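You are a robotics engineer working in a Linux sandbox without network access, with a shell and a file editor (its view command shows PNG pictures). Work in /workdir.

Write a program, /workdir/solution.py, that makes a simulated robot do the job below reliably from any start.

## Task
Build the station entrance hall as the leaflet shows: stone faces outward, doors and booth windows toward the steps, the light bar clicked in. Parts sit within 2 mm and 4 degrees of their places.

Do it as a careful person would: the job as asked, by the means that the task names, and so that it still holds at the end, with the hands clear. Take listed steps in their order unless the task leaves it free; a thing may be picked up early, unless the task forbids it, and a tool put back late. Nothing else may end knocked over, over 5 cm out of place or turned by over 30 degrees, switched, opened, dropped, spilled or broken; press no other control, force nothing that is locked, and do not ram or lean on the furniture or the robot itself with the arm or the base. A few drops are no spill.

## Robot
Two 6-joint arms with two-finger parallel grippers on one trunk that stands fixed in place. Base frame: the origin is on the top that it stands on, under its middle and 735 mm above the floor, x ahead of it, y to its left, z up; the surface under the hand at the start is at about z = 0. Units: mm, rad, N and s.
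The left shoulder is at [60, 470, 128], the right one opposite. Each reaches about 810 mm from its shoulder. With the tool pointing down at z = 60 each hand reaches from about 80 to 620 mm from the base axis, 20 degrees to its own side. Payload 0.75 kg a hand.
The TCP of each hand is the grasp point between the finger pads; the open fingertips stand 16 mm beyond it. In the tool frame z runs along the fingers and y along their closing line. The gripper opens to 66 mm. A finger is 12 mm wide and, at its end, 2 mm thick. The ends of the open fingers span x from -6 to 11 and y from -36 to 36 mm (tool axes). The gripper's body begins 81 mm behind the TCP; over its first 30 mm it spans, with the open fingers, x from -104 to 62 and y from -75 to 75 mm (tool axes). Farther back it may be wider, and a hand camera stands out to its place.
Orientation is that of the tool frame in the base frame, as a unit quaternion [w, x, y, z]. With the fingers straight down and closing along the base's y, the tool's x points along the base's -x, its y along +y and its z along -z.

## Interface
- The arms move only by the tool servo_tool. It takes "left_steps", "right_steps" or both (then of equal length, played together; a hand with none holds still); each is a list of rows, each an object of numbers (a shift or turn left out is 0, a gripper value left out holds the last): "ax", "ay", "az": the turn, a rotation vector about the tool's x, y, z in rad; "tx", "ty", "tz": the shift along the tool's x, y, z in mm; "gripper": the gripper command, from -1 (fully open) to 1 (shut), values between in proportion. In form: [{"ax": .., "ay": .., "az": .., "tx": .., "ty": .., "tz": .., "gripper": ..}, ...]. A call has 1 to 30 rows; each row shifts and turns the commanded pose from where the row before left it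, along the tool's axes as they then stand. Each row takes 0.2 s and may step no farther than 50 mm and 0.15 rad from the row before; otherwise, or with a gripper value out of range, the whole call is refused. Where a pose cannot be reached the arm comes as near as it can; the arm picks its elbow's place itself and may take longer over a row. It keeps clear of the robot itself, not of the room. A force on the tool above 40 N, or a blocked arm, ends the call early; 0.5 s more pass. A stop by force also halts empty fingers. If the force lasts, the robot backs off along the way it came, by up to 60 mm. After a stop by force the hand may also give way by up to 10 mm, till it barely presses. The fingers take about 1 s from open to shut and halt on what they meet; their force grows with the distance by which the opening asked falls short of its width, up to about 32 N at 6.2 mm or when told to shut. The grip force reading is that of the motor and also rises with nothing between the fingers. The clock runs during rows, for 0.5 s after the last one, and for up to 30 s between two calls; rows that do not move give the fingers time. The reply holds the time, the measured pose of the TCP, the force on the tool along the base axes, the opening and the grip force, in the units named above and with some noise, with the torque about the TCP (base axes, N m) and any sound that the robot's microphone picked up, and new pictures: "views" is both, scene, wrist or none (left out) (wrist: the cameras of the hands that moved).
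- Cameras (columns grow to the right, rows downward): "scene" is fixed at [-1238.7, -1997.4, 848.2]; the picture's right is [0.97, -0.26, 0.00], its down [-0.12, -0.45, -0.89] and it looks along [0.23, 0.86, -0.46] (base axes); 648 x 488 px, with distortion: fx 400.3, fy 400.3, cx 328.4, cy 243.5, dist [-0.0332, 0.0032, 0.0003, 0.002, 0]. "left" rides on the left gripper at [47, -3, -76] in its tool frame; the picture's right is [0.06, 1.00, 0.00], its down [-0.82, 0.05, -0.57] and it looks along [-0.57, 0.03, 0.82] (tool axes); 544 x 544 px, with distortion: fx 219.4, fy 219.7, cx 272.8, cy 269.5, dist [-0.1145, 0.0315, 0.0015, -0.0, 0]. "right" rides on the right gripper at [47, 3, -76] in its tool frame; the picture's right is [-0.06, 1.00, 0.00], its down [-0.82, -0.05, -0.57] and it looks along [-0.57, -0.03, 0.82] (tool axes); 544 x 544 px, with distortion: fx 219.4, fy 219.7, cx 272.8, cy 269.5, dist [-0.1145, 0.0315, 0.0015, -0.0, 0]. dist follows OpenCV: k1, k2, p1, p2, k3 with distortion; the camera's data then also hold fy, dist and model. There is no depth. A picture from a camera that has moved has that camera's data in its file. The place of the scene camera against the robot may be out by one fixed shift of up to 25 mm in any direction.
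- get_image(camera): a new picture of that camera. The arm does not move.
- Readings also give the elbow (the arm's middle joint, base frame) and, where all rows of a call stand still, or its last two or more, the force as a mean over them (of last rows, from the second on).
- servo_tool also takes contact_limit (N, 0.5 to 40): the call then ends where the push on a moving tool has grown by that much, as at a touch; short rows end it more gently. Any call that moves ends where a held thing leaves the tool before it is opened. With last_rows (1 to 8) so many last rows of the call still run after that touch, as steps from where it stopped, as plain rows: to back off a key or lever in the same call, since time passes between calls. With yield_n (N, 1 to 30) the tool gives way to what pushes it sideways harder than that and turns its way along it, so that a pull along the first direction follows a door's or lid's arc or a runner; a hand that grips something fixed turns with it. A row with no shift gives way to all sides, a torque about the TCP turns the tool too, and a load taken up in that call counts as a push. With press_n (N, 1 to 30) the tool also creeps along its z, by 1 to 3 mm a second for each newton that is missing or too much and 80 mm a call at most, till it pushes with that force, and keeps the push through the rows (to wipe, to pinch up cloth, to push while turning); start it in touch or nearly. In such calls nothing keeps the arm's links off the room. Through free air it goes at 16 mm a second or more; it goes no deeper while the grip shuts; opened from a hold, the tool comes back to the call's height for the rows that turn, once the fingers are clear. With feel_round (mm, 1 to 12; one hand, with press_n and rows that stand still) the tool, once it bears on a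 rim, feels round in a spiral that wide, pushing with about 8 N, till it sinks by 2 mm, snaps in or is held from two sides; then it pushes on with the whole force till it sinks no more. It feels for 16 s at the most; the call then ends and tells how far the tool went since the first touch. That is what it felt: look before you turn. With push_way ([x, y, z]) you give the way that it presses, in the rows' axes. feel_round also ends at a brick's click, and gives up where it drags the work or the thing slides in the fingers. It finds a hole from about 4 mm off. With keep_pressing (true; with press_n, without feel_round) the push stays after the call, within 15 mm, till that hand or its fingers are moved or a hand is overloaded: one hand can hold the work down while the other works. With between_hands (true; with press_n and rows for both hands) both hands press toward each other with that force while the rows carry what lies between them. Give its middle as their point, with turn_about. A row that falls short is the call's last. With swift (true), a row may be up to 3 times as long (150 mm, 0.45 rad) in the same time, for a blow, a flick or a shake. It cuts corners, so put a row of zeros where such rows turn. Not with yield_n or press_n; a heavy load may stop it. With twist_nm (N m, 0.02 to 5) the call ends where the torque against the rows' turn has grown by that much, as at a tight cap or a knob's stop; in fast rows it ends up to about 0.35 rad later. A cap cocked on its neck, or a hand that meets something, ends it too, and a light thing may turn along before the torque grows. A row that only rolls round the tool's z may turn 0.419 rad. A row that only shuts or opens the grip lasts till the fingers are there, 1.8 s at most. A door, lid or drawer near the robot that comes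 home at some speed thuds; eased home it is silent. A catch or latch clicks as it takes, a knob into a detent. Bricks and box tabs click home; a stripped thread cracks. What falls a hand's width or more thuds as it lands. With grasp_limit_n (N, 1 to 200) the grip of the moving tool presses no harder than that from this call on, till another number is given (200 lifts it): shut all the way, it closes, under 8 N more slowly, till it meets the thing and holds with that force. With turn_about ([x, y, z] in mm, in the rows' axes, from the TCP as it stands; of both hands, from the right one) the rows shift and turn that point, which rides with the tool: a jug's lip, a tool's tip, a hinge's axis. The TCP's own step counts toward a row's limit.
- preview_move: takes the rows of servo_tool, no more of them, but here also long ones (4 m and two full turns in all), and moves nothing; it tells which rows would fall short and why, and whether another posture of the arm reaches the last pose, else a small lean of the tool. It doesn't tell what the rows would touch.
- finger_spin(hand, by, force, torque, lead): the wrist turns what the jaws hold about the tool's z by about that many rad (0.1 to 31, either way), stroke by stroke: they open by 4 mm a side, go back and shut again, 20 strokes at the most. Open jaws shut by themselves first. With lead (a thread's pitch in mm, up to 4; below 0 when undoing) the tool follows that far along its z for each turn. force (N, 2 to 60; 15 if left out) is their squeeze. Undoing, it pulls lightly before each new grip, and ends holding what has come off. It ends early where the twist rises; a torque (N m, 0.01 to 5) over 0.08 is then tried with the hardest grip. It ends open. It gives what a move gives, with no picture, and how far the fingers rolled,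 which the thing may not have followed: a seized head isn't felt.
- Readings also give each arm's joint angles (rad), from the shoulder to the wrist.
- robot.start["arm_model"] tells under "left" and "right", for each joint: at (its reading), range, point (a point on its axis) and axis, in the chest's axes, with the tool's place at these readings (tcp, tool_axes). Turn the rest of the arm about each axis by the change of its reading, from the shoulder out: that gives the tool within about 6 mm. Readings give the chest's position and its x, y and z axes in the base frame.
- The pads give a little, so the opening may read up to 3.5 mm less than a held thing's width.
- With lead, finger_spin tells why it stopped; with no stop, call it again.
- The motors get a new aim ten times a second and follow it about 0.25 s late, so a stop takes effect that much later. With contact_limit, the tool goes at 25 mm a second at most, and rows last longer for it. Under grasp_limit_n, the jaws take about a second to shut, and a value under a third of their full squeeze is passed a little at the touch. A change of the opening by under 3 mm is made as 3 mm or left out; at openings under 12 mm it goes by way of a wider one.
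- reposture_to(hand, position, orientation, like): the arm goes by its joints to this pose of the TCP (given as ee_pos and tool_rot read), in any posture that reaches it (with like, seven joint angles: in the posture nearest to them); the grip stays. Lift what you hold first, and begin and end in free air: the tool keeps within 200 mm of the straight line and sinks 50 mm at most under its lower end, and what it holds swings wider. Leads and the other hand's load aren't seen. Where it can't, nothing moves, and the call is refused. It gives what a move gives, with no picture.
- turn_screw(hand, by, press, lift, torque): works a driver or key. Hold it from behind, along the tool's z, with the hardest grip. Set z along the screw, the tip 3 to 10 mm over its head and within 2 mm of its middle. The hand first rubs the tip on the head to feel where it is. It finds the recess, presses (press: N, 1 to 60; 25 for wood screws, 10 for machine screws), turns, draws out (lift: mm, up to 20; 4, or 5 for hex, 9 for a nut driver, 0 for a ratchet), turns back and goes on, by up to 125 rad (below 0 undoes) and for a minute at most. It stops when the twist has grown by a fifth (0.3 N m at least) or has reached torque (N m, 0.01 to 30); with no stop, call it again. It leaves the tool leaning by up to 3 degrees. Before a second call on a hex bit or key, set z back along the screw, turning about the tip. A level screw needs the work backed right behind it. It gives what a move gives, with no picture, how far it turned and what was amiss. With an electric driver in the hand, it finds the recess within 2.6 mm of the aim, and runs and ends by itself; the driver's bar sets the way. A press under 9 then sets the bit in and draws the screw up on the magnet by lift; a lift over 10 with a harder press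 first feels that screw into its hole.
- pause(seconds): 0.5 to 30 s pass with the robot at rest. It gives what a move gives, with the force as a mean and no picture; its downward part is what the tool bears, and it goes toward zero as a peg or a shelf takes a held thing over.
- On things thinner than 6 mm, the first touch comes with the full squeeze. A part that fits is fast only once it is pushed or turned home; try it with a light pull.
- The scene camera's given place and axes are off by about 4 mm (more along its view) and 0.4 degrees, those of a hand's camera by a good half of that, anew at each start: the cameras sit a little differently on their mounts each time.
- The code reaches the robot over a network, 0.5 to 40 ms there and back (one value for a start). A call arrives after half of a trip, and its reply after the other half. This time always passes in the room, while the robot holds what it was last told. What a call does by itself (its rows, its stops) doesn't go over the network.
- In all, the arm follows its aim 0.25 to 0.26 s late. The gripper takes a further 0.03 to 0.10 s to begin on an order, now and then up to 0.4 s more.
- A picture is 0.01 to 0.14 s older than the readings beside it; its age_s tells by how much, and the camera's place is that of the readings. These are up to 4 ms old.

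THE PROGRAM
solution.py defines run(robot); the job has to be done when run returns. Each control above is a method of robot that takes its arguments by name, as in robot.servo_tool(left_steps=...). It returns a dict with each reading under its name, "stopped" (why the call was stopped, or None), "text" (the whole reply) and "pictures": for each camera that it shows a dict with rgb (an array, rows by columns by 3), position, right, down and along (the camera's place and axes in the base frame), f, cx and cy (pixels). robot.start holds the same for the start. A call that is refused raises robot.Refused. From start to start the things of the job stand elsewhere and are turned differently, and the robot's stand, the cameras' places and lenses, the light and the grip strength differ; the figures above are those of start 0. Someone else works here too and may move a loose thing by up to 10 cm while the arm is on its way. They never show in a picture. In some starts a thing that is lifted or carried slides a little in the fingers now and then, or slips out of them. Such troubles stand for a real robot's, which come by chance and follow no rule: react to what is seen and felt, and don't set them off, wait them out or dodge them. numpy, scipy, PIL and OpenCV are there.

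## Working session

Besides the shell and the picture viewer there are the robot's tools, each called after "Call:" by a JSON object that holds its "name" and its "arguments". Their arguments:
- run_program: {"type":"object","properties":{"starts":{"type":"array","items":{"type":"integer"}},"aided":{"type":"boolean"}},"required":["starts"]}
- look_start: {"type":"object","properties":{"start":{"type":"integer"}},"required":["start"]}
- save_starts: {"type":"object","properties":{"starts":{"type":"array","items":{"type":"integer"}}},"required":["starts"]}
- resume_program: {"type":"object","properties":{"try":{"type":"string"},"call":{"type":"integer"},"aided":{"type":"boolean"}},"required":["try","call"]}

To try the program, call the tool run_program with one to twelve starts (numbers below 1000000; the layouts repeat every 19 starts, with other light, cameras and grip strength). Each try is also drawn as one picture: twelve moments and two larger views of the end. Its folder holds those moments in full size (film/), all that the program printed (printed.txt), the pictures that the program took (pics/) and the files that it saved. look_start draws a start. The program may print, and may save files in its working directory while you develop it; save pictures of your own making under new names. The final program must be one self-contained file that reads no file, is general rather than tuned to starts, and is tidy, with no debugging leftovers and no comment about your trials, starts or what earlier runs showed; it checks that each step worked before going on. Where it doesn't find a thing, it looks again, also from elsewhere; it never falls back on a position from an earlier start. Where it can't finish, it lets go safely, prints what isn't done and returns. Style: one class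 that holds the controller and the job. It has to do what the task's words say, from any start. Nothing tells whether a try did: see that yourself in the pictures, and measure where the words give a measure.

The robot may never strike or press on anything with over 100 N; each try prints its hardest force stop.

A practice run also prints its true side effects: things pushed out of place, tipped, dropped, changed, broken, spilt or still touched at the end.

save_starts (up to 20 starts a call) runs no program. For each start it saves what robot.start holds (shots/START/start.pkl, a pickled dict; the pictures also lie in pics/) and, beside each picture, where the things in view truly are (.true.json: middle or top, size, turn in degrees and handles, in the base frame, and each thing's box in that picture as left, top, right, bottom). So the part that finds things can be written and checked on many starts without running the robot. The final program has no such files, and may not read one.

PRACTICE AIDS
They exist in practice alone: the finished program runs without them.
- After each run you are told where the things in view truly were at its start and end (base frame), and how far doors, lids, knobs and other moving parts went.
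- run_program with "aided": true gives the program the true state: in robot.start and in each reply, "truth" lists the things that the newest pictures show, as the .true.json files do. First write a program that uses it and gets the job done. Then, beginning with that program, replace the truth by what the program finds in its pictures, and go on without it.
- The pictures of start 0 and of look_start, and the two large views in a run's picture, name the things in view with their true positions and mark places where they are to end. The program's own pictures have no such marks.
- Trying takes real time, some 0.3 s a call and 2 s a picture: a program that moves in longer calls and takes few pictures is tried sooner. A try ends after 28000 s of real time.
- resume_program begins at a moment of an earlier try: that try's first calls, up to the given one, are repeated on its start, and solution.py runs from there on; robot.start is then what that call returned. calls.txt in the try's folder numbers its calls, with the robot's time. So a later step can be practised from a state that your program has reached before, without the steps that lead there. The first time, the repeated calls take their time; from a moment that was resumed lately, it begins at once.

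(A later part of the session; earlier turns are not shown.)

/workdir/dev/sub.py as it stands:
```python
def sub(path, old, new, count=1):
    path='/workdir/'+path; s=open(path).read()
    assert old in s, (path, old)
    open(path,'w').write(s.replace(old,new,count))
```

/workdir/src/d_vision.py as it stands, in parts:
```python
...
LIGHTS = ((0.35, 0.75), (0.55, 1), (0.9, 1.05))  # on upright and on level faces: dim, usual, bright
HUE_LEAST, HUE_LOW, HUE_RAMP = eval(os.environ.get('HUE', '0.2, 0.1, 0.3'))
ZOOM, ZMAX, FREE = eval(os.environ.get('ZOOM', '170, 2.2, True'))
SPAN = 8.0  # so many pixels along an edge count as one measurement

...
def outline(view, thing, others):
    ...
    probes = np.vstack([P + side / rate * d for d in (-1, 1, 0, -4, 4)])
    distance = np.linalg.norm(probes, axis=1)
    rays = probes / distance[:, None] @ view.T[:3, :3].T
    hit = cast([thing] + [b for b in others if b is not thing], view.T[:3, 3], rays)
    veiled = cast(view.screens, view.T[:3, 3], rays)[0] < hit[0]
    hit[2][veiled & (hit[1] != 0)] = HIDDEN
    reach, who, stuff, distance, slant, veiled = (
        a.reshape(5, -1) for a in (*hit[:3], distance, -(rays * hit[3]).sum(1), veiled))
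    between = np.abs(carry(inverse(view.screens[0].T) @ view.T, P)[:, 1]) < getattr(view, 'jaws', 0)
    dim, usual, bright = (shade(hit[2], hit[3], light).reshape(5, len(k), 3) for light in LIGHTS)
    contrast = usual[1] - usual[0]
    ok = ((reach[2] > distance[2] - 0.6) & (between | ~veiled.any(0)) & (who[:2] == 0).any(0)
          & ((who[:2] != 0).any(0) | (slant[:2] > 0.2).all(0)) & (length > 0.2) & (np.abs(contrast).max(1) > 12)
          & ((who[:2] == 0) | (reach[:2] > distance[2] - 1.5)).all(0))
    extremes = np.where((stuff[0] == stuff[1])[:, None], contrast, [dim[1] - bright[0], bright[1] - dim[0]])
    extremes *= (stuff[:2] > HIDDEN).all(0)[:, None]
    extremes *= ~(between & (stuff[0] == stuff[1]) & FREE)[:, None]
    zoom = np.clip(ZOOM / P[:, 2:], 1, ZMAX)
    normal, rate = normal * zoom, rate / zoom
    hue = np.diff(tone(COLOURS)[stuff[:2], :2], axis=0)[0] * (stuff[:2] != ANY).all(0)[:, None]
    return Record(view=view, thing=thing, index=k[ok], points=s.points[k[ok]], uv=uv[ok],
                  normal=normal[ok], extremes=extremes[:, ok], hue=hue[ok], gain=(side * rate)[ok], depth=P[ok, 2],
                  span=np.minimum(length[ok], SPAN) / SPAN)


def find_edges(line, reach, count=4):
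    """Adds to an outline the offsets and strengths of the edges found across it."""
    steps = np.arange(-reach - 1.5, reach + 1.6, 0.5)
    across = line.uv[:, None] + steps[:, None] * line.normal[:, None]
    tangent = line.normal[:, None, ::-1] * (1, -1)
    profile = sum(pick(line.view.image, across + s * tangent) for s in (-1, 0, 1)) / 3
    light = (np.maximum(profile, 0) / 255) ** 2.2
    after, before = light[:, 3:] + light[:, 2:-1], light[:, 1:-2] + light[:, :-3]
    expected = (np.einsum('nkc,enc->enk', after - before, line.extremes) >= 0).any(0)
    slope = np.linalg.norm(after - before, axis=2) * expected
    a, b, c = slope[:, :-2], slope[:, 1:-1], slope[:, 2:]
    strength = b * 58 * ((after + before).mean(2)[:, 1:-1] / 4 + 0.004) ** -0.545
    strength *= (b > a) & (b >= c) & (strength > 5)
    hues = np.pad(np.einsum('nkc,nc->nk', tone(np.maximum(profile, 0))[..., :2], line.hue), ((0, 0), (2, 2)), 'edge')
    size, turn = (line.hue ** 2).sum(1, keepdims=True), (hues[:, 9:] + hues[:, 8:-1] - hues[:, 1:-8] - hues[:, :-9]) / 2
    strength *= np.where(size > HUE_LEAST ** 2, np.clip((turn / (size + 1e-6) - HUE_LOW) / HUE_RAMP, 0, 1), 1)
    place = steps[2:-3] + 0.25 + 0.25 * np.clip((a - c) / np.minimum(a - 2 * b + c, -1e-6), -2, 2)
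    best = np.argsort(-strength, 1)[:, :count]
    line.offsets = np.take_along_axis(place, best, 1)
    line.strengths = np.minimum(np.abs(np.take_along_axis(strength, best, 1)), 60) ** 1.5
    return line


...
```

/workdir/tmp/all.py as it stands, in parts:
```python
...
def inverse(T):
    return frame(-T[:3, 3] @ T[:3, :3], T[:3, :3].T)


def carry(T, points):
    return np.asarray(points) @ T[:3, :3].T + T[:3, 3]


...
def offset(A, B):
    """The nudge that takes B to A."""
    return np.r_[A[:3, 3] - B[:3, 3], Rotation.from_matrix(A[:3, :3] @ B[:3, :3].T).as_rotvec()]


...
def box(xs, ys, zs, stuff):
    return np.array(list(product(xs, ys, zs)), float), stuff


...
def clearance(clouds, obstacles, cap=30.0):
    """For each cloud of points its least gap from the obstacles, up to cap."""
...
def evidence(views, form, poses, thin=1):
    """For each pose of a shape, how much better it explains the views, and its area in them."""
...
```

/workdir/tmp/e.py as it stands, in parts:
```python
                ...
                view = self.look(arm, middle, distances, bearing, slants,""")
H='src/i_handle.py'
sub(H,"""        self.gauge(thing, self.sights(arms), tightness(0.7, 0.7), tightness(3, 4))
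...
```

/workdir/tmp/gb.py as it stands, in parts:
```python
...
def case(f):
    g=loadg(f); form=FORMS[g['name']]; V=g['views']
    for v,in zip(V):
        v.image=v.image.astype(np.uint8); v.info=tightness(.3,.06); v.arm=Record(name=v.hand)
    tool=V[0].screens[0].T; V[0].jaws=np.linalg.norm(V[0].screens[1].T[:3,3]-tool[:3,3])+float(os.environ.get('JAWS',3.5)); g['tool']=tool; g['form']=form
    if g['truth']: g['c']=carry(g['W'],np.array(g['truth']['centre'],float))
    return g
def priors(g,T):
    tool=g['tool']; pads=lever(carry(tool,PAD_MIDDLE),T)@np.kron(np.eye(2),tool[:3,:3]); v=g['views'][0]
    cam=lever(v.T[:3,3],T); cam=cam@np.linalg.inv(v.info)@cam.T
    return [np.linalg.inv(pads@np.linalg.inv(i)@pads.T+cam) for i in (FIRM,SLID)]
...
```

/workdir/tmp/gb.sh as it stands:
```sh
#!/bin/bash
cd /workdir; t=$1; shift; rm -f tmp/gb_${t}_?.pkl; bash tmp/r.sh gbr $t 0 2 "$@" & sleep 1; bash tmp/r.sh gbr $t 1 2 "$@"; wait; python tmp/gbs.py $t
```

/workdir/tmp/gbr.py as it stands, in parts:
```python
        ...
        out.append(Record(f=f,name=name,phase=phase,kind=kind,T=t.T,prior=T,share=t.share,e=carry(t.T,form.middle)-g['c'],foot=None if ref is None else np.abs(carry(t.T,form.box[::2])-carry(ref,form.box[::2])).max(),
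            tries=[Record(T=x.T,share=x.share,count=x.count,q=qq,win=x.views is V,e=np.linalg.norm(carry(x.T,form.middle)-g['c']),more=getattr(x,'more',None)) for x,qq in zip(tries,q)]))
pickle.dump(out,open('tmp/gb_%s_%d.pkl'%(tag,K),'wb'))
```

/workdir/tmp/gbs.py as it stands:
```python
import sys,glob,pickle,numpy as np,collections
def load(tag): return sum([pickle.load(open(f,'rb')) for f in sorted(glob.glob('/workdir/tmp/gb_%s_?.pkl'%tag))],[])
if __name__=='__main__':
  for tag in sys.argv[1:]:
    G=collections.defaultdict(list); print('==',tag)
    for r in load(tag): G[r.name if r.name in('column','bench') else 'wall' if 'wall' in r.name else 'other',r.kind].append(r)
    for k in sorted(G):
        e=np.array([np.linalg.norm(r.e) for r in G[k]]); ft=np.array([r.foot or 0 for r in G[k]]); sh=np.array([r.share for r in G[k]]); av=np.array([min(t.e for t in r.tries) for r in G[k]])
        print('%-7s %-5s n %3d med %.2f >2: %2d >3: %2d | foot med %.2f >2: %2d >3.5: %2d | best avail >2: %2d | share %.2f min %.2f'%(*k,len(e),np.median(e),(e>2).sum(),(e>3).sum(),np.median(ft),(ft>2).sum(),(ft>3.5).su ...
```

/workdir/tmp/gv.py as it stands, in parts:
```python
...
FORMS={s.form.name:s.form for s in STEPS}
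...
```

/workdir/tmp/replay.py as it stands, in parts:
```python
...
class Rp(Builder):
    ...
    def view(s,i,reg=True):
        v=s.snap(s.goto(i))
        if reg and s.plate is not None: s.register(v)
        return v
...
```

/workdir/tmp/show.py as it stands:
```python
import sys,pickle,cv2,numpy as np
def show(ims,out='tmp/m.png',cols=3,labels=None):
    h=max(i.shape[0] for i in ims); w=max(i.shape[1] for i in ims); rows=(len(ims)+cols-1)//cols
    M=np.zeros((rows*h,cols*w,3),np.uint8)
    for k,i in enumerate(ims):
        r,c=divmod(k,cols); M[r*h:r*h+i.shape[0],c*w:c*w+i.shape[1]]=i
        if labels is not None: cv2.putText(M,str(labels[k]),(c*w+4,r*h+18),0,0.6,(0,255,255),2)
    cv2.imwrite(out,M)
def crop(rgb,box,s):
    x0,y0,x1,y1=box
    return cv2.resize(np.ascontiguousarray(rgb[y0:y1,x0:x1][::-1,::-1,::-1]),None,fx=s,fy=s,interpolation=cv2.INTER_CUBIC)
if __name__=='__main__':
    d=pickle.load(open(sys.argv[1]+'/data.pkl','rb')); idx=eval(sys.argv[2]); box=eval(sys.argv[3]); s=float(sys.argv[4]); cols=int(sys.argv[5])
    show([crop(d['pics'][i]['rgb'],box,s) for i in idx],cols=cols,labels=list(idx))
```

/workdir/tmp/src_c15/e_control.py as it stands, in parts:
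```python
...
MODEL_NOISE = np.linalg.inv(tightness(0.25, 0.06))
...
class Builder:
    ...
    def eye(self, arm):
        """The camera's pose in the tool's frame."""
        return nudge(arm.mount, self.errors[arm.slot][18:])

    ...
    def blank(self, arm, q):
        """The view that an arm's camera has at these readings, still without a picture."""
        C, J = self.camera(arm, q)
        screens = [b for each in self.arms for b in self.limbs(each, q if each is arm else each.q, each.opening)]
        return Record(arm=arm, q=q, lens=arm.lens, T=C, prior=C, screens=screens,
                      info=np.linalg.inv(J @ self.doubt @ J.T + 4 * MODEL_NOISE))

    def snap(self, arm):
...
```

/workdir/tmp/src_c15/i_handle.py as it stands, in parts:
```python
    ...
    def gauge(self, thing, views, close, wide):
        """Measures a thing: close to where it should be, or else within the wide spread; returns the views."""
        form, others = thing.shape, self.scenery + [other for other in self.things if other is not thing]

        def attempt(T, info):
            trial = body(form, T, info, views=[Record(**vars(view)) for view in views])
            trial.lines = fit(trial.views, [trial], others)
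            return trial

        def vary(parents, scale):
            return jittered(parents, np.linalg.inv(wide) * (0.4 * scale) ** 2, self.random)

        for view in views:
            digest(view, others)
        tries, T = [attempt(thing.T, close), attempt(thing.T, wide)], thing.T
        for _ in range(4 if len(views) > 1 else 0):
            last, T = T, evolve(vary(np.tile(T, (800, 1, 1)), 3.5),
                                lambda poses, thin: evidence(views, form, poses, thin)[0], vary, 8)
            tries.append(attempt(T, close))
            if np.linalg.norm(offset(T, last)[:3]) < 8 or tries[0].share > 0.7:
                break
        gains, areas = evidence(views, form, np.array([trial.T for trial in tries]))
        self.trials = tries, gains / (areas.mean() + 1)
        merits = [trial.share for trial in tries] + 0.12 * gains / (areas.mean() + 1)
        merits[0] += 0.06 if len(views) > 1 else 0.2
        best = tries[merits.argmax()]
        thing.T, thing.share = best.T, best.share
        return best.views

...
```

```bash
cd /workdir && cat dev/harness.py tmp/gv.py tmp/r.sh; ls tmp/gb_*
```

```text
"""logging, overlays, truth comparison and checkpoints around src/*"""
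import glob,pickle,sys,time,os,io,traceback,resource
os.environ.setdefault('OMP_NUM_THREADS','1'); os.environ.setdefault('OPENBLAS_NUM_THREADS','1')
SRC=os.environ.get('SRC','/workdir/src')
_code=''.join(open(f).read() for f in sorted(glob.glob(SRC+'/[a-y]_*.py')))
_name='/workdir/tmp/all.py'
if os.path.basename(os.getcwd()).count('_start'):
    _name=os.path.abspath('all.py')
open(_name,'w').write(_code)
exec(compile(_code,_name,'exec'))
cv2.setNumThreads(1)
np.set_printoptions(precision=2,suppress=True,linewidth=170)
def d6(x): return np.r_[x[:3],np.degrees(x[3:])].round(2)
def s6(x): return '[%.1f %.1f %.1f | %.1f %.1f %.1f]'%tuple(d6(x))
def overlay(view,lines,s=3,pad=25,box=None):
    L=[l for l in lines if l.view is view or l.view.image is view.image]
    U=[project(view.lens,carry(inverse(l.view.T)@l.thing.T,l.points)) for l in L]
    if box is None:
        A=np.vstack(U) if U else np.array([[0,0],[544,544]]); box=np.clip(np.r_[A.min(0)-pad,A.max(0)+pad],0,544)
    x0,y0,x1,y1=[int(v) for v in box]
    if x1-x0<8 or y1-y0<8: x0,y0,x1,y1,s=0,0,544,544,1
    s=max(1,min(s,800//max(x1-x0,y1-y0)))
    im=cv2.resize(np.ascontiguousarray(view.image[y0:y1,x0:x1,::-1]).astype(np.uint8),None,fx=s,fy=s,interpolation=cv2.INTER_CUBIC)
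    for l,u in zip(L,U):
        for p,w in zip(((u-[x0,y0]+.5)*s-.5).round().astype(int),l.weight):
            cv2.circle(im,(int(p[0]),int(p[1])),1 if s>2 else 0,(0,255,0) if w>.4 else (0,0,255),-1)
    return np.ascontiguousarray(im[::-1,::-1])
NAMES={'bench':'double bench','booth':'ticket booth','side wall':'short side wall','roof':'gabled roof','turret':'clock turret'}
def _shapes():
    out={}
    for k,v in list(globals().items()):
        if k.isupper():
            if isinstance(v,Record) and hasattr(v,'planes'): out[k]=v
            elif isinstance(v,list):
                for i,w in enumerate(v):
                    if isinstance(w,Record): out['%s.%d'%(k,i)]=w
    return out
SHAPES=_shapes(); IDS={}
for k,v in SHAPES.items(): IDS.setdefault(id(v),k)
class Pk(pickle.Pickler):
    def persistent_id(s,o): return IDS.get(id(o)) if isinstance(o,Record) else None
class Upk(pickle.Unpickler):
    def persistent_load(s,k): return SHAPES[k]
def save(o,f):
    with open(f,'wb') as h: Pk(h).dump(o)
def restore(f): return Upk(open(f,'rb')).load()
def note(r): return ' / '.join(x for x in r['text'].split('\n') if not x.startswith(('left_','right_','clock','chest','truth','right joints','left joints','left:','right:')))[:300]
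LIMITS=dict(wall=600,troubles=3)
class Proxy:
    def __init__(s,robot,n=0): s.robot=robot; s.n=n; s.start=robot.start; s.Refused=robot.Refused; s.t0=time.time(); s.log=[]; s.clock=robot.start.get('clock',0); s.last=[]
    def __getattr__(s,k):
        f=getattr(s.robot,k)
        def call(**kw):
            s.n+=1
            if time.time()-s.t0>LIMITS['wall']: raise KeyboardInterrupt('wall limit')
            if time.process_time()>LIMITS.get('cpu',1e9): raise KeyboardInterrupt('cpu limit')
            try: r=f(**kw)
            except s.robot.Refused as e: print('  REFUSED',k,str(e)[:200]); raise
            s.clock=r.get('clock',s.clock)
            if r.get('truth'): s.last=r['truth']
            s.log.append((s.n,k,{a:(b if not a.endswith('steps') else len(b)) for a,b in kw.items()},{a:b for a,b in r.items() if a!='pictures'}))
            if k=='servo_tool':
                t=note(r)
                if r['stopped'] or 'heard' in t or 'click' in t or 'thud' in t or 'sound' in t or 'out of reach' in t: print('   #%d STOP/NOTE'%s.n,r['stopped'],'|',t)
            return r
        return call
_fit=fit; LAST=[]
def fit(views,things,others):
    lines=_fit(views,things,others); LAST[:]=[views,things,lines]; return lines
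class Dev(Builder):
    verbose=1
    def __init__(s,robot,resume=None):
        os.makedirs('o',exist_ok=True); s.t0=time.time(); s.verbose=1
        if resume:
            s.robot=Proxy(robot,resume[1]); s.reply=robot.start; vars(s).update(restore('/workdir/runs/%s/ck_%d.pkl'%resume))
            for t in s.things: t.racked=getattr(t,'racked',t.shape.high[2]>90 and not t.done)
        else: super().__init__(Proxy(robot))
    def say(s,*a): print('#%d %.0fs c%.0f'%(s.robot.n,s.robot.clock,time.process_time()),*a)
    def checkpoint(s):
        st={k:v for k,v in vars(s).items() if k not in('robot','reply','views','t0','verbose')}; st['views']=[]
        save(st,'ck_%d.pkl'%s.robot.n)
    def true_plate(s):
        n=int(os.getcwd().split('start')[-1])%19
        return upright(352,-200-100*(n in(13,14,15)),21,-90*DEG)
    def versus(s,thing):
        T=s.true_plate()@inverse(s.plate.T)@thing.T; form=thing.shape; c=carry(T,form.middle)
        C=[t for t in s.robot.last if t['name']==NAMES.get(form.name,form.name)]; tilt=np.degrees(np.arccos(np.clip(T[2,2],-1,1)))
        at='at (%.1f %.1f %.1f) yaw %.1f tilt %.1f'%(*c,heading(T)/DEG,tilt)
        if not C: return at
        t=min(C,key=lambda t:np.linalg.norm(t['centre']-c)); m=360/form.turns if form is not DOME else 1e-3; dy=(heading(T)/DEG-t['yaw']+m/2)%m-m/2
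        bad=np.linalg.norm(c-t['centre'])>4 or (abs(dy)>6 and t['tilt']<40) or abs(tilt-t['tilt'])>8
        return at+' truth %s %.0f %d'%(np.array(t['centre']),t['yaw'],t['tilt'])+' BAD'*bool(bad)
    def pics(s,tag,thing):
        views,things,lines=LAST
        for v in views:
            u=project(v.lens,carry(inverse(v.T)@thing.T,thing.shape.box)); b=np.clip(np.r_[u.min(0)-40,u.max(0)+40],0,544)
            cv2.imwrite('o/%04d_%s_%s.jpg'%(s.robot.n,tag,v.arm.name[0]),overlay(v,lines,3,box=b),[1,90])
    def dump(s,tag,thing,views):
        os.makedirs('g',exist_ok=True); W=s.plate.T@inverse(s.true_plate()); c=carry(inverse(W)@thing.T,thing.shape.middle)
        C=[t for t in s.robot.last if t['name']==NAMES.get(thing.shape.name,thing.shape.name)]; t=min(C,key=lambda t:np.linalg.norm(t['centre']-c)) if C else None
        save(dict(name=thing.shape.name,T=thing.T,W=W,truth=t,held=thing is s.right.held,goal=getattr(s,'goal',None),others=[body(b.shape,b.T) for b in s.scenery+s.things if b is not thing],
             views=[Record(T=v.T,lens=v.lens,screens=v.screens,hand=v.arm.name,jpg=cv2.imencode('.jpg',v.image.astype(np.uint8),[1,97,cv2.IMWRITE_JPEG_SAMPLING_FACTOR,cv2.IMWRITE_JPEG_SAMPLING_FACTOR_444])[1]) for v in views]),'g/%04d_%s_%s.pkl'%(s.robot.n,tag,thing.shape.name.replace(' ','')))
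    def set_up(s):
        super().set_up(); s.say('set up; missing',[f.name for f in s.missing()])
        for t in s.things: print('    %-13s merit %.2f share %.2f'%(t.shape.name,t.merit,t.share),s.versus(t))
        sd=np.sqrt(np.diag(s.doubt))
        for a in s.arms: print('   ',a.name,'joints',np.degrees(s.errors[a.slot][:6]),'base',s6(s.errors[a.slot][12:18]),'eye',s6(s.errors[a.slot][18:]),'sd',s6(sd[a.slot][18:]))
    def register(s,v):
        n=len(s.fixes); super().register(v)
        if s.verbose>2: s.say('register',v.arm.name,len(s.fixes)>n,'share %.2f n %d'%(v.share,v.count),s6(offset(v.T,v.prior)))
    def persist(s,tries,task,*args):
        n=getattr(task,'__name__','')
        if n=='install': s.checkpoint(); s.say('=== step',[t is s.pending()[0] for t in STEPS].index(True),s.pending()[0].form.name)
        elif n=='straighten': s.checkpoint(); s.say('=== step 98 final')
        elif n=='make_way' and args[0] is FRAME: s.say('=== step 99 way')
        def counted(*a):
            try: return task(*a)
            except Trouble:
                LIMITS['seen']=LIMITS.get('seen',0)+1
                if LIMITS['seen']>LIMITS.get('total',99): traceback.print_exc(limit=0,file=sys.stdout); raise KeyboardInterrupt('too many setbacks')
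                raise
        return super().persist(min(tries,LIMITS['troubles']),counted,*args)
    def straighten(s,bound):
        s.final=1; r=super().straighten(LIMITS.pop('bound',bound)); s.final=0; s.say('straight',r); return r
    def verify(s,thing): s.say('VERIFY',thing.shape.name,'share %.2f n %d'%(thing.share,thing.count)); return super().verify(thing)
    def inspect(s,thing):
        f=super().inspect(thing); s.say('inspect',thing.shape.name,'NONE' if f is None else 'merit %.2f share %.2f front %.1f '%(f.merit,f.share,f.front)+s.versus(f)); return f
    def refine(s,views,thing,info):
        T=thing.T; super().refine(views,thing,info)
        if getattr(s,'taking',0): s.say('  refine share %.2f n %d'%(thing.share,thing.count),s6(offset(thing.T,T))); s.pics('take',thing); s.dump('take',thing,views)
    def grasp(s,arm,thing,grip):
        G=thing.T@inverse(grip.hold); s.say('take',arm.name,thing.shape.name,'point',grip.point,'axis',grip.axis,'cost %.1f'%grip.cost,'tool z',G[:3,2],'x',G[:3,0]); s.taking=1
        try: ok=super().grasp(arm,thing,grip)
        finally: s.taking=0
        s.say('  taken' if ok else '  no way','opening %.1f'%arm.opening, s6(offset(arm.hold,grip.hold)) if ok else ''); return ok
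    def sights(s,views,learn=True):
        P=[v.T for v in views]; V=super().sights(views,learn); s.cams=' '.join('%.1f/%.2f'%(np.linalg.norm(v.T[:3,3]-p[:3,3]),v.share) for v,p in zip(V,P))
        low=sorted((t.share,t.count,t.shape.name[:6]) for t in s.things if t.done and t.count>15)
        if low: s.cams+=' low %.2f/%d/%s'%low[0]
        if getattr(s,'final',0) and not s.right.held:
            s.dump('final',s.things[-1],V)
            for t in s.things:
                if t.done and t.place[2,3]>50: s.say('   ',t.shape.name,'share %.2f n %d'%(t.share,t.count),s6(offset(t.T,t.place)))
        return V
    def gauge(s,thing,views,close,wide):
        T=thing.T; V=super().gauge(thing,views,close,wide); tries,q=s.trials; del s.trials; best=[t for t in tries if t.views is V][0]
        s.say('  gauge n %d'%best.count,' '.join('%s%.2f/%.1f(%.1f)'%('*'*(t is best),t.share,g,np.abs(carry(t.T,thing.shape.box)-carry(T,thing.shape.box)).max()) for t,g in zip(tries,q)),'change',s6(offset(thing.T,T)),'cams',s.cams)
        print('          ',s.versus(thing),*(['goal',s6(offset(thing.T,s.goal))] if getattr(s,'goal',None) is not None else []))
        LAST[:]=[V,[best],best.lines]; thing.shape is BOOTH and print('    front vote %.1f'%marks(V,thing)[0]); s.pics('gauge',thing); s.dump('gauge',thing,views); return V
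    def seat(s,step,base,place):
        s.goal=place; s.checkpoint()
        try: return super().seat(step,base,place)
        finally: s.goal=None
    def bring(s,arm,T,step=10,**o):
        r=super().bring(arm,T,step,**o)
        if getattr(s,'goal',None) is not None: s.say('  bring to %.1f ->'%(T[2,3]-s.goal[2,3]),s6(offset(arm.held.T,s.goal)),'F',arm.force)
        return r
    def press(s,arm,forces):
        n=len(s.robot.log); T=s.tool(arm); r=super().press(arm,forces); P=[np.array(x[3]['right_ee_pos'])-s.robot.log[n-1][3]['right_ee_pos'] for x in s.robot.log[n:]]
        s.say('  press',r,' '.join('(%.1f %.1f %.1f)F%.0f'%(*p,x[3]['right_contact_force'][2]) for p,x in zip(P,s.robot.log[n:]))); return r
    def watch(s,T):
        r=super().watch(T); s.say('  watch from',(s.blank(s.left,s.left.q).T[:3,3]-T[:3,3]).round(),len(r)); return r
    def set_down(s,arm,T):
        s.say('set down at',T[:3,3].round(),'up',T[2,:3].round(1)); return super().set_down(arm,T)
def main(robot,job,cls=None,resume=None):
    out=sys.stdout; sys.stdout=open('log.txt','w',buffering=1); b=None
    try:
        b=(cls or Dev)(robot,resume); job(b)
    except BaseException: traceback.print_exc(file=sys.stdout); print(traceback.format_exc().strip().split('\n')[-1][:150],file=out)
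    finally:
        if b is not None:
            b.say('END wall %.0f rss %d MB'%(time.time()-b.t0,resource.getrusage(0).ru_maxrss/1024)); pickle.dump(b.robot.log,open('calls.pkl','wb'))
        sys.stdout=out
class Clumsy(Dev):
    """lets go on purpose: LIMITS['drops'] = {(step, 'lift' | 'hover')}"""
    def due(s,phase):
        k=([t is s.pending()[0] for t in STEPS].index(True),phase) if s.pending() else None
        if k in LIMITS['drops'] and s.right.held is not None and s.right.held.shape is s.pending()[0].form: LIMITS['drops'].remove(k); return True
    def drop(s,arm):
        s.say('DROP',arm.held.shape.name,'from',arm.held.T[:3,3].round()); s.grip(arm,max(arm.opening+8,13)); s.robot.pause(seconds=1); s.grip(arm,0); s.check_grip(arm); s.say('  caught again')
    def grasp(s,arm,thing,grip):
        ok=super().grasp(arm,thing,grip)
        if ok and arm is s.right and s.due('lift'): s.bring(arm,shifted(arm.held.T,Z*28)); s.drop(arm)
        return ok
    def watch(s,T):
        if s.due('hover'): s.drop(s.right)
        return super().watch(T)
    def install(s):
        if [t is s.pending()[0] for t in STEPS].index(True)>LIMITS.get('last',99): raise KeyboardInterrupt('done')
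        return super().install()
"""gv.py scale cols file[:view[:pad]]... -> raw crops around the part"""
import sys; sys.path[:0]=['dev','tmp']
from harness import *
from show import show
FORMS={s.form.name:s.form for s in STEPS}
def loadg(f):
    g=restore(f)
    for v in g['views']: v.image=cv2.imdecode(v.jpg,1).astype(np.float32); v.info=None; v.prior=v.T
    return g
def cropof(v,T,form,s,pad=8,gain=1.25,box=None):
    u=project(v.lens,carry(inverse(v.T)@T,form.box if box is None else box)); x0,y0,x1,y1=np.clip(np.r_[u.min(0)-pad,u.max(0)+pad],0,544).astype(int)
    s=min(s,900/max(x1-x0,y1-y0))
    return cv2.resize(np.clip(v.image[y0:y1,x0:x1][::-1,::-1,::-1]*gain,0,255).astype(np.uint8),None,fx=s,fy=s,interpolation=cv2.INTER_CUBIC)
def strip(ims,out='tmp/m.png'):
    h=max(i.shape[0] for i in ims); cv2.imwrite(out,np.hstack([np.pad(i,((0,h-i.shape[0]),(0,4),(0,0))) for i in ims]))
if __name__=='__main__':
    ims=[]
    for a in sys.argv[2:]:
        f,k=a.split(':'); g=loadg(glob.glob('runs/%s*/g/%s*'%tuple(f.split('/')))[0]); ims.append(cropof(g['views'][int(k)],g['T'],FORMS[g['name']],float(sys.argv[1])))
    strip(ims)
#!/bin/bash
cd /workdir; f=$1; shift; python -c "
import sys; sys.path[:0]=['dev','tmp']; sys.argv=sys.argv[0:]; exec(open('tmp/$f.py').read())" "$@"
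tmp/gb_base_0.pkl
tmp/gb_base_1.pkl
tmp/gb_v1_0.pkl
tmp/gb_v1_1.pkl
tmp/gb_v2_0.pkl
tmp/gb_v2_1.pkl
```

```bash
cd /workdir && cp -r src tmp/src_exp1 && python - <<'E'
import sys; sys.path.insert(0,'dev')
from sub import sub
p='src/d_vision.py'
sub(p,"""HUE_LEAST, HUE_LOW, HUE_RAMP = eval(os.environ.get('HUE', '0.2, 0.1, 0.3'))
ZOOM, ZMAX, FREE = eval(os.environ.get('ZOOM', '170, 2.2, True'))
""","""FREE = eval(os.environ.get('FREE', 'False'))
""")
sub(p,"""    between = np.abs(carry(inverse(view.screens[0].T) @ view.T, P)[:, 1]) < getattr(view, 'jaws', 0)
""","""    between = np.abs(carry(view.eye, P)[:, 1]) < view.jaws
""")
sub(p,"""    zoom = np.clip(ZOOM / P[:, 2:], 1, ZMAX)
    normal, rate = normal * zoom, rate / zoom
""","")
sub(p,"""    strength *= np.where(size > HUE_LEAST ** 2, np.clip((turn / (size + 1e-6) - HUE_LOW) / HUE_RAMP, 0, 1), 1)
""","""    strength *= np.where(size > 0.2 ** 2, np.clip((turn / (size + 1e-6) - 0.1) / 0.3, 0, 1), 1)
""")
sub('src/e_control.py',"""        return Record(arm=arm, q=q, lens=arm.lens, T=C, prior=C, screens=screens,
                      info=np.linalg.inv(J @ self.doubt @ J.T + 4 * MODEL_NOISE))
""","""        return Record(arm=arm, q=q, lens=arm.lens, T=C, prior=C, screens=screens, eye=self.eye(arm),
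                      jaws=(arm.opening / 2 + 3.5) * (arm.held is not None),
                      info=np.linalg.inv(J @ self.doubt @ J.T + 4 * MODEL_NOISE))
""")
sub('tmp/gb.py',"tool=V[0].screens[0].T; V[0].jaws=","tool=V[0].screens[0].T\n    for v in V: v.jaws=0; v.eye=inverse(tool)@v.T\n    V[0].jaws=")
sub('tmp/gbr.py',"more=getattr(x,'more',None))","pen=clearance(carry(x.T,form.probes)[None],g['others'],5.0)[0],maha=[offset(x.T,T)@i@offset(x.T,T) for i in priors(g,T)],move=np.abs(carry(x.T,form.box)-carry(T,form.box)).max(),per=[(sum(l.span.sum() for l in x.lines if l.view is v),sum(l.span@l.weight for l in x.lines if l.view is v)) for v in x.views],foot=None if ref is None else np.abs(carry(x.T,form.box[::2])-carry(ref,form.box[::2])).max())")
E
time bash tmp/gb.sh v3 column bench; FREE=True bash tmp/gb.sh v4 column bench
```

```text
== v3
bench   nat   n  89 med 1.23 >2: 20 >3: 10 | foot med 1.02 >2: 18 >3.5:  9 | best avail >2:  7 | share 0.54 min 0.36 bias [-0.1  0.1 -0.5]
bench   ref   n  89 med 0.80 >2:  3 >3:  2 | foot med 0.51 >2:  4 >3.5:  2 | best avail >2:  0 | share 0.54 min 0.37 bias [-0.1  0.  -0.4]
bench   slid  n  89 med 1.39 >2: 27 >3: 16 | foot med 1.47 >2: 27 >3.5: 14 | best avail >2: 10 | share 0.53 min 0.33 bias [-0.   0.1 -1.1]
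column  nat   n 131 med 0.89 >2: 13 >3:  1 | foot med 0.74 >2: 14 >3.5:  3 | best avail >2:  7 | share 0.51 min 0.36 bias [-0.1  0.2  0.2]
column  ref   n 131 med 0.66 >2:  2 >3:  1 | foot med 0.56 >2:  2 >3.5:  1 | best avail >2:  0 | share 0.51 min 0.37 bias [-0.   0.1  0.1]
column  slid  n 131 med 1.12 >2: 38 >3: 18 | foot med 1.10 >2: 46 >3.5: 27 | best avail >2: 18 | share 0.51 min 0.28 bias [-0.   0.1  0.1]
== v4
bench   nat   n  89 med 1.26 >2: 22 >3: 11 | foot med 1.02 >2: 18 >3.5: 10 | best avail >2:  6 | share 0.55 min 0.37 bias [-0.1  0.1 -0.5]
bench   ref   n  89 med 0.81 >2:  3 >3:  3 | foot med 0.51 >2:  5 >3.5:  3 | best avail >2:  0 | share 0.54 min 0.36 bias [-0.1  0.  -0.4]
bench   slid  n  89 med 1.42 >2: 25 >3: 16 | foot med 1.28 >2: 26 >3.5: 16 | best avail >2:  8 | share 0.54 min 0.34 bias [-0.   0.1 -1.2]
column  nat   n 131 med 0.85 >2: 11 >3:  1 | foot med 0.73 >2: 19 >3.5:  2 | best avail >2:  4 | share 0.55 min 0.40 bias [-0.1  0.   0.1]
column  ref   n 131 med 0.62 >2:  1 >3:  1 | foot med 0.60 >2:  6 >3.5:  1 | best avail >2:  0 | share 0.56 min 0.38 bias [-0.  -0.  -0.1]
column  slid  n 131 med 0.96 >2: 34 >3: 19 | foot med 1.20 >2: 44 >3.5: 25 | best avail >2: 17 | share 0.56 min 0.31 bias [-0.   0.  -0.1]
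real	1m34.379s
user	2m54.806s
sys	0m1.145s
```

```bash
cd /workdir && python - <<'E'
import sys; sys.path.insert(0,'dev')
from sub import sub
p='src/d_vision.py'
sub(p,"FREE = eval(os.environ.get('FREE', 'False'))\n","")
sub(p,"    extremes *= ~(between & (stuff[0] == stuff[1]) & FREE)[:, None]\n","")
E
cat > tmp/gm.py <<'E'
import sys; sys.path.insert(0,'tmp')
from gbs import *
from itertools import product
R=load(sys.argv[1])
def ev(c,wq,bonus,wp,wm,show=False):
    n=collections.Counter()
    for r in R:
        T=r.tries; sh=np.array([t.share for t in T]); ct=np.array([t.count for t in T]); q=np.array([t.q for t in T])
        m=(sh-c)*ct/ct.mean() if c is not None else sh.copy()
        m=m+wq*q-wp*np.maximum(-np.array([t.pen for t in T])-1,0)-wm*np.array([t.maha[1] for t in T]); m[0]+=bonus
        b=T[m.argmax()]; n[r.name[:3],r.kind]+=b.e>3 or (b.foot or 0)>3.5
    return n
rows=[]
for p in product((None,0.2,0.3,0.4),(0,0.06,0.12,0.2),(0.03,0.06,0.1),(0,0.04),(0,0.002,0.005)):
    n=ev(*p); rows.append((sum(v*(2 if k[1]!='slid' else 1) for k,v in n.items()),p,[n[k] for k in sorted(n)]))
rows.sort(key=lambda r:r[0])
for r in rows[:25]: print(r)
print([r for r in rows if r[1]==(None,0.12,0.06,0,0)])
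n=collections.Counter()
for r in R: n[r.name[:3],r.kind]+=all(b.e>3 or (b.foot or 0)>3.5 for b in r.tries)
print(sorted(n.items()))
E
python tmp/gm.py v3
```

```text
(np.int64(46), (None, 0, 0.03, 0.04, 0.005), [np.int64(5), np.int64(0), np.int64(6), np.int64(2), np.int64(1), np.int64(24)])
(np.int64(51), (None, 0, 0.03, 0.04, 0.002), [np.int64(6), np.int64(0), np.int64(7), np.int64(2), np.int64(2), np.int64(24)])
(np.int64(51), (None, 0.06, 0.03, 0.04, 0), [np.int64(6), np.int64(1), np.int64(10), np.int64(2), np.int64(1), np.int64(21)])
(np.int64(52), (None, 0, 0.03, 0.04, 0), [np.int64(6), np.int64(1), np.int64(8), np.int64(2), np.int64(2), np.int64(22)])
(np.int64(52), (None, 0.06, 0.03, 0.04, 0.002), [np.int64(6), np.int64(1), np.int64(9), np.int64(2), np.int64(1), np.int64(23)])
(np.int64(52), (None, 0.06, 0.03, 0.04, 0.005), [np.int64(6), np.int64(1), np.int64(8), np.int64(2), np.int64(1), np.int64(24)])
(np.int64(52), (0.4, 0, 0.03, 0.04, 0.005), [np.int64(6), np.int64(1), np.int64(9), np.int64(2), np.int64(1), np.int64(23)])
(np.int64(54), (None, 0.12, 0.03, 0.04, 0.005), [np.int64(6), np.int64(1), np.int64(8), np.int64(3), np.int64(1), np.int64(24)])
(np.int64(55), (None, 0.12, 0.03, 0.04, 0), [np.int64(6), np.int64(3), np.int64(10), np.int64(2), np.int64(1), np.int64(21)])
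(np.int64(55), (None, 0.12, 0.03, 0.04, 0.002), [np.int64(6), np.int64(2), np.int64(11), np.int64(2), np.int64(1), np.int64(22)])
(np.int64(56), (None, 0.06, 0.06, 0.04, 0.002), [np.int64(6), np.int64(0), np.int64(12), np.int64(2), np.int64(1), np.int64(26)])
(np.int64(56), (0.4, 0, 0.03, 0.04, 0.002), [np.int64(6), np.int64(2), np.int64(9), np.int64(2), np.int64(2), np.int64(23)])
(np.int64(58), (None, 0, 0.03, 0, 0.005), [np.int64(7), np.int64(1), np.int64(10), np.int64(2), np.int64(1), np.int64(26)])
(np.int64(58), (None, 0, 0.06, 0.04, 0), [np.int64(8), np.int64(0), np.int64(12), np.int64(2), np.int64(0), np.int64(26)])
(np.int64(58), (None, 0.12, 0.06, 0.04, 0.005), [np.int64(6), np.int64(0), np.int64(11), np.int64(3), np.int64(1), np.int64(27)])
(np.int64(59), (None, 0, 0.06, 0.04, 0.002), [np.int64(8), np.int64(0), np.int64(11), np.int64(2), np.int64(0), np.int64(28)])
(np.int64(59), (0.4, 0.06, 0.03, 0.04, 0.005), [np.int64(6), np.int64(4), np.int64(10), np.int64(2), np.int64(1), np.int64(23)])
(np.int64(60), (None, 0, 0.03, 0, 0.002), [np.int64(7), np.int64(1), np.int64(10), np.int64(2), np.int64(2), np.int64(26)])
(np.int64(60), (None, 0.06, 0.06, 0.04, 0), [np.int64(6), np.int64(1), np.int64(14), np.int64(2), np.int64(1), np.int64(26)])
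(np.int64(60), (None, 0.2, 0.03, 0.04, 0.005), [np.int64(6), np.int64(2), np.int64(12), np.int64(3), np.int64(1), np.int64(24)])
(np.int64(61), (0.4, 0, 0.03, 0.04, 0), [np.int64(8), np.int64(3), np.int64(10), np.int64(2), np.int64(2), np.int64(21)])
(np.int64(62), (None, 0.12, 0.06, 0.04, 0), [np.int64(6), np.int64(1), np.int64(14), np.int64(3), np.int64(1), np.int64(26)])
(np.int64(62), (None, 0.2, 0.06, 0.04, 0.005), [np.int64(6), np.int64(1), np.int64(14), np.int64(3), np.int64(1), np.int64(26)])
(np.int64(62), (0.4, 0, 0.03, 0, 0.005), [np.int64(7), np.int64(2), np.int64(13), np.int64(2), np.int64(1), np.int64(25)])
(np.int64(63), (None, 0, 0.06, 0.04, 0.005), [np.int64(9), np.int64(0), np.int64(10), np.int64(2), np.int64(0), np.int64(31)])
[(np.int64(77), (None, 0.12, 0.06, 0, 0), [np.int64(10), np.int64(2), np.int64(17), np.int64(3), np.int64(1), np.int64(28)])]
[(('ben', 'nat'), 3), (('ben', 'ref'), 0), (('ben', 'slid'), 2), (('col', 'nat'), 1), (('col', 'ref'), 0), (('col', 'slid'), 14)]
```

```bash
cd /workdir && python - <<'E'
import sys; sys.path.insert(0,'dev')
from sub import sub
p='src/i_handle.py'
sub(p,"""        gains, areas = evidence(views, form, np.array([trial.T for trial in tries]))
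        self.trials = tries, gains / (areas.mean() + 1)
        merits = [trial.share for trial in tries] + 0.12 * gains / (areas.mean() + 1)
        merits[0] += 0.06 if len(views) > 1 else 0.2
""","""        tries += [attempt(T, 4 * wide) for T in vary(np.tile(thing.T, (int(os.environ.get('MORE', 1)), 1, 1)), 2.5)]
        poses = np.array([trial.T for trial in tries])
        gains, areas = evidence(views, form, poses)
        self.trials = tries, gains / (areas.mean() + 1)
        slides = np.array([offset(T, thing.T) for T in poses])
        sunk = np.maximum(-1 - clearance(np.array([carry(T, form.probes) for T in poses]), others, 1.0), 0)
        merits = ([trial.share for trial in tries] + 0.04 * gains / (areas.mean() + 1) - 0.04 * sunk
                  - 0.004 * (slides @ wide * slides).sum(1))
        merits[0] += 0.03 if len(views) > 1 else 0.2
""")
E
time MORE=10 bash tmp/gb.sh v5 column bench; python tmp/gm.py v5 | sed 's/np.int64//g' | (head -12; tail -2)
```

```text
== v5
bench   nat   n  89 med 1.19 >2: 12 >3:  4 | foot med 1.19 >2: 16 >3.5:  4 | best avail >2:  0 | share 0.54 min 0.36 bias [-0.1  0.1 -0.4]
bench   ref   n  89 med 0.82 >2:  1 >3:  0 | foot med 0.57 >2:  4 >3.5:  1 | best avail >2:  0 | share 0.54 min 0.37 bias [-0.1  0.1 -0.3]
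bench   slid  n  89 med 1.26 >2: 13 >3:  3 | foot med 1.21 >2: 18 >3.5:  7 | best avail >2:  1 | share 0.54 min 0.35 bias [-0.1  0.1 -0.8]
column  nat   n 131 med 0.88 >2: 13 >3:  0 | foot med 0.78 >2: 14 >3.5:  2 | best avail >2:  4 | share 0.52 min 0.36 bias [-0.1  0.2  0.2]
column  ref   n 131 med 0.65 >2:  2 >3:  1 | foot med 0.56 >2:  4 >3.5:  1 | best avail >2:  0 | share 0.52 min 0.37 bias [-0.   0.1  0.1]
column  slid  n 131 med 0.99 >2: 28 >3: 15 | foot med 0.94 >2: 34 >3.5: 20 | best avail >2:  6 | share 0.51 min 0.33 bias [-0.   0.   0.1]
((43), (None, 0.12, 0.03, 0.04, 0.005), [(4), (0), (8), (2), (2), (19)])
((45), (0.4, 0.06, 0.03, 0.04, 0.005), [(4), (0), (7), (2), (2), (22)])
((46), (0.4, 0.06, 0.03, 0.04, 0), [(4), (1), (7), (3), (3), (17)])
((46), (0.4, 0.12, 0.03, 0.04, 0.005), [(5), (0), (7), (2), (3), (19)])
((47), (None, 0.2, 0.06, 0.04, 0.005), [(3), (1), (11), (3), (1), (20)])
((47), (0.4, 0, 0.03, 0.04, 0.005), [(5), (1), (7), (2), (1), (22)])
((47), (0.4, 0.06, 0.06, 0.04, 0), [(5), (0), (8), (2), (1), (23)])
((47), (0.4, 0.06, 0.06, 0.04, 0.002), [(5), (0), (8), (2), (1), (23)])
((48), (None, 0, 0.03, 0.04, 0.005), [(6), (1), (7), (2), (1), (21)])
((48), (None, 0.06, 0.03, 0.04, 0.002), [(5), (1), (11), (2), (1), (19)])
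((48), (None, 0.06, 0.03, 0.04, 0.005), [(5), (1), (8), (2), (1), (22)])
((48), (None, 0.12, 0.06, 0.04, 0.005), [(5), (0), (9), (2), (1), (23)])
real	5m0.504s
user	9m42.538s
sys	0m1.096s
```

```bash
cd /workdir && cat > tmp/gm2.py <<'E'
from gb import *
from gbs import load
R=load(sys.argv[1])
for more in (0,4,10):
  for d,mv,low in ((0,3,0),(0,3,.45),(0,2.5,.48),(0.03,3,.45),(0.05,3,.45),(0.07,3,.45)):
    n=collections.defaultdict(lambda:np.zeros(4,int)) if 0 else {}
    for r in R:
        T=r.tries[:len(r.tries)-10+more]; form=FORMS[r.name]; m=np.array([t.share+.06*t.q-.04*max(-t.pen-1,0)-.004*t.maha[1] for t in T]); m[0]+=.03; b=T[m.argmax()]
        far=np.array([np.abs(carry(t.T,form.box)-carry(b.T,form.box)).max()>3 for t in T])
        flag=(far.any() and m[far].max()>m.max()-d) or b.move>mv or b.share<low; bad=b.e>3 or (b.foot or 0)>3.5
        a=n.setdefault((r.name[:3],r.kind),np.zeros(3,int)); a+=(flag,bad,bad and not flag)
    print(more,d,mv,low,' '.join('%s %s'%(k[0]+k[1],n[k]) for k in sorted(n)))
E
bash tmp/r.sh gm2 v5
```

```text
0 0 3 0 bennat [12  6  5] benref [3 1 0] benslid [46  8  3] colnat [4 2 2] colref [2 1 0] colslid [107  23   8]
0 0 3 0.45 bennat [18  6  5] benref [11  1  0] benslid [54  8  2] colnat [25  2  1] colref [26  1  0] colslid [114  23   3]
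0 0 2.5 0.48 bennat [31  6  5] benref [21  1  0] benslid [64  8  1] colnat [41  2  1] colref [41  1  0] colslid [122  23   1]
0 0.03 3 0.45 bennat [18  6  5] benref [13  1  0] benslid [56  8  2] colnat [27  2  1] colref [27  1  0] colslid [117  23   1]
0 0.05 3 0.45 bennat [19  6  5] benref [13  1  0] benslid [57  8  2] colnat [30  2  1] colref [29  1  0] colslid [118  23   0]
0 0.07 3 0.45 bennat [20  6  5] benref [18  1  0] benslid [58  8  2] colnat [33  2  1] colref [33  1  0] colslid [118  23   0]
4 0 3 0 bennat [15  4  4] benref [2 0 0] benslid [55  5  2] colnat [4 2 2] colref [2 1 0] colslid [111  21   5]
4 0 3 0.45 bennat [20  4  4] benref [9 0 0] benslid [61  5  1] colnat [25  2  1] colref [26  1  0] colslid [115  21   3]
4 0 2.5 0.48 bennat [32  4  4] benref [21  0  0] benslid [66  5  1] colnat [40  2  1] colref [41  1  0] colslid [122  21   1]
4 0.03 3 0.45 bennat [22  4  4] benref [11  0  0] benslid [62  5  1] colnat [29  2  1] colref [28  1  0] colslid [118  21   1]
4 0.05 3 0.45 bennat [26  4  3] benref [15  0  0] benslid [64  5  1] colnat [34  2  1] colref [32  1  0] colslid [119  21   0]
4 0.07 3 0.45 bennat [26  4  3] benref [19  0  0] benslid [66  5  1] colnat [39  2  1] colref [38  1  0] colslid [119  21   0]
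10 0 3 0 bennat [16  5  4] benref [3 1 0] benslid [55  8  2] colnat [4 2 2] colref [3 1 0] colslid [111  21   5]
10 0 3 0.45 bennat [21  5  4] benref [10  1  0] benslid [60  8  1] colnat [25  2  1] colref [26  1  0] colslid [115  21   3]
10 0 2.5 0.48 bennat [33  5  3] benref [21  1  0] benslid [65  8  1] colnat [40  2  1] colref [41  1  0] colslid [122  21   1]
10 0.03 3 0.45 bennat [24  5  4] benref [13  1  0] benslid [61  8  1] colnat [31  2  1] colref [28  1  0] colslid [120  21   1]
10 0.05 3 0.45 bennat [26  5  3] benref [15  1  0] benslid [62  8  1] colnat [35  2  1] colref [36  1  0] colslid [123  21   0]
10 0.07 3 0.45 bennat [27  5  2] benref [18  1  0] benslid [64  8  1] colnat [42  2  1] colref [43  1  0] colslid [123  21   0]
```

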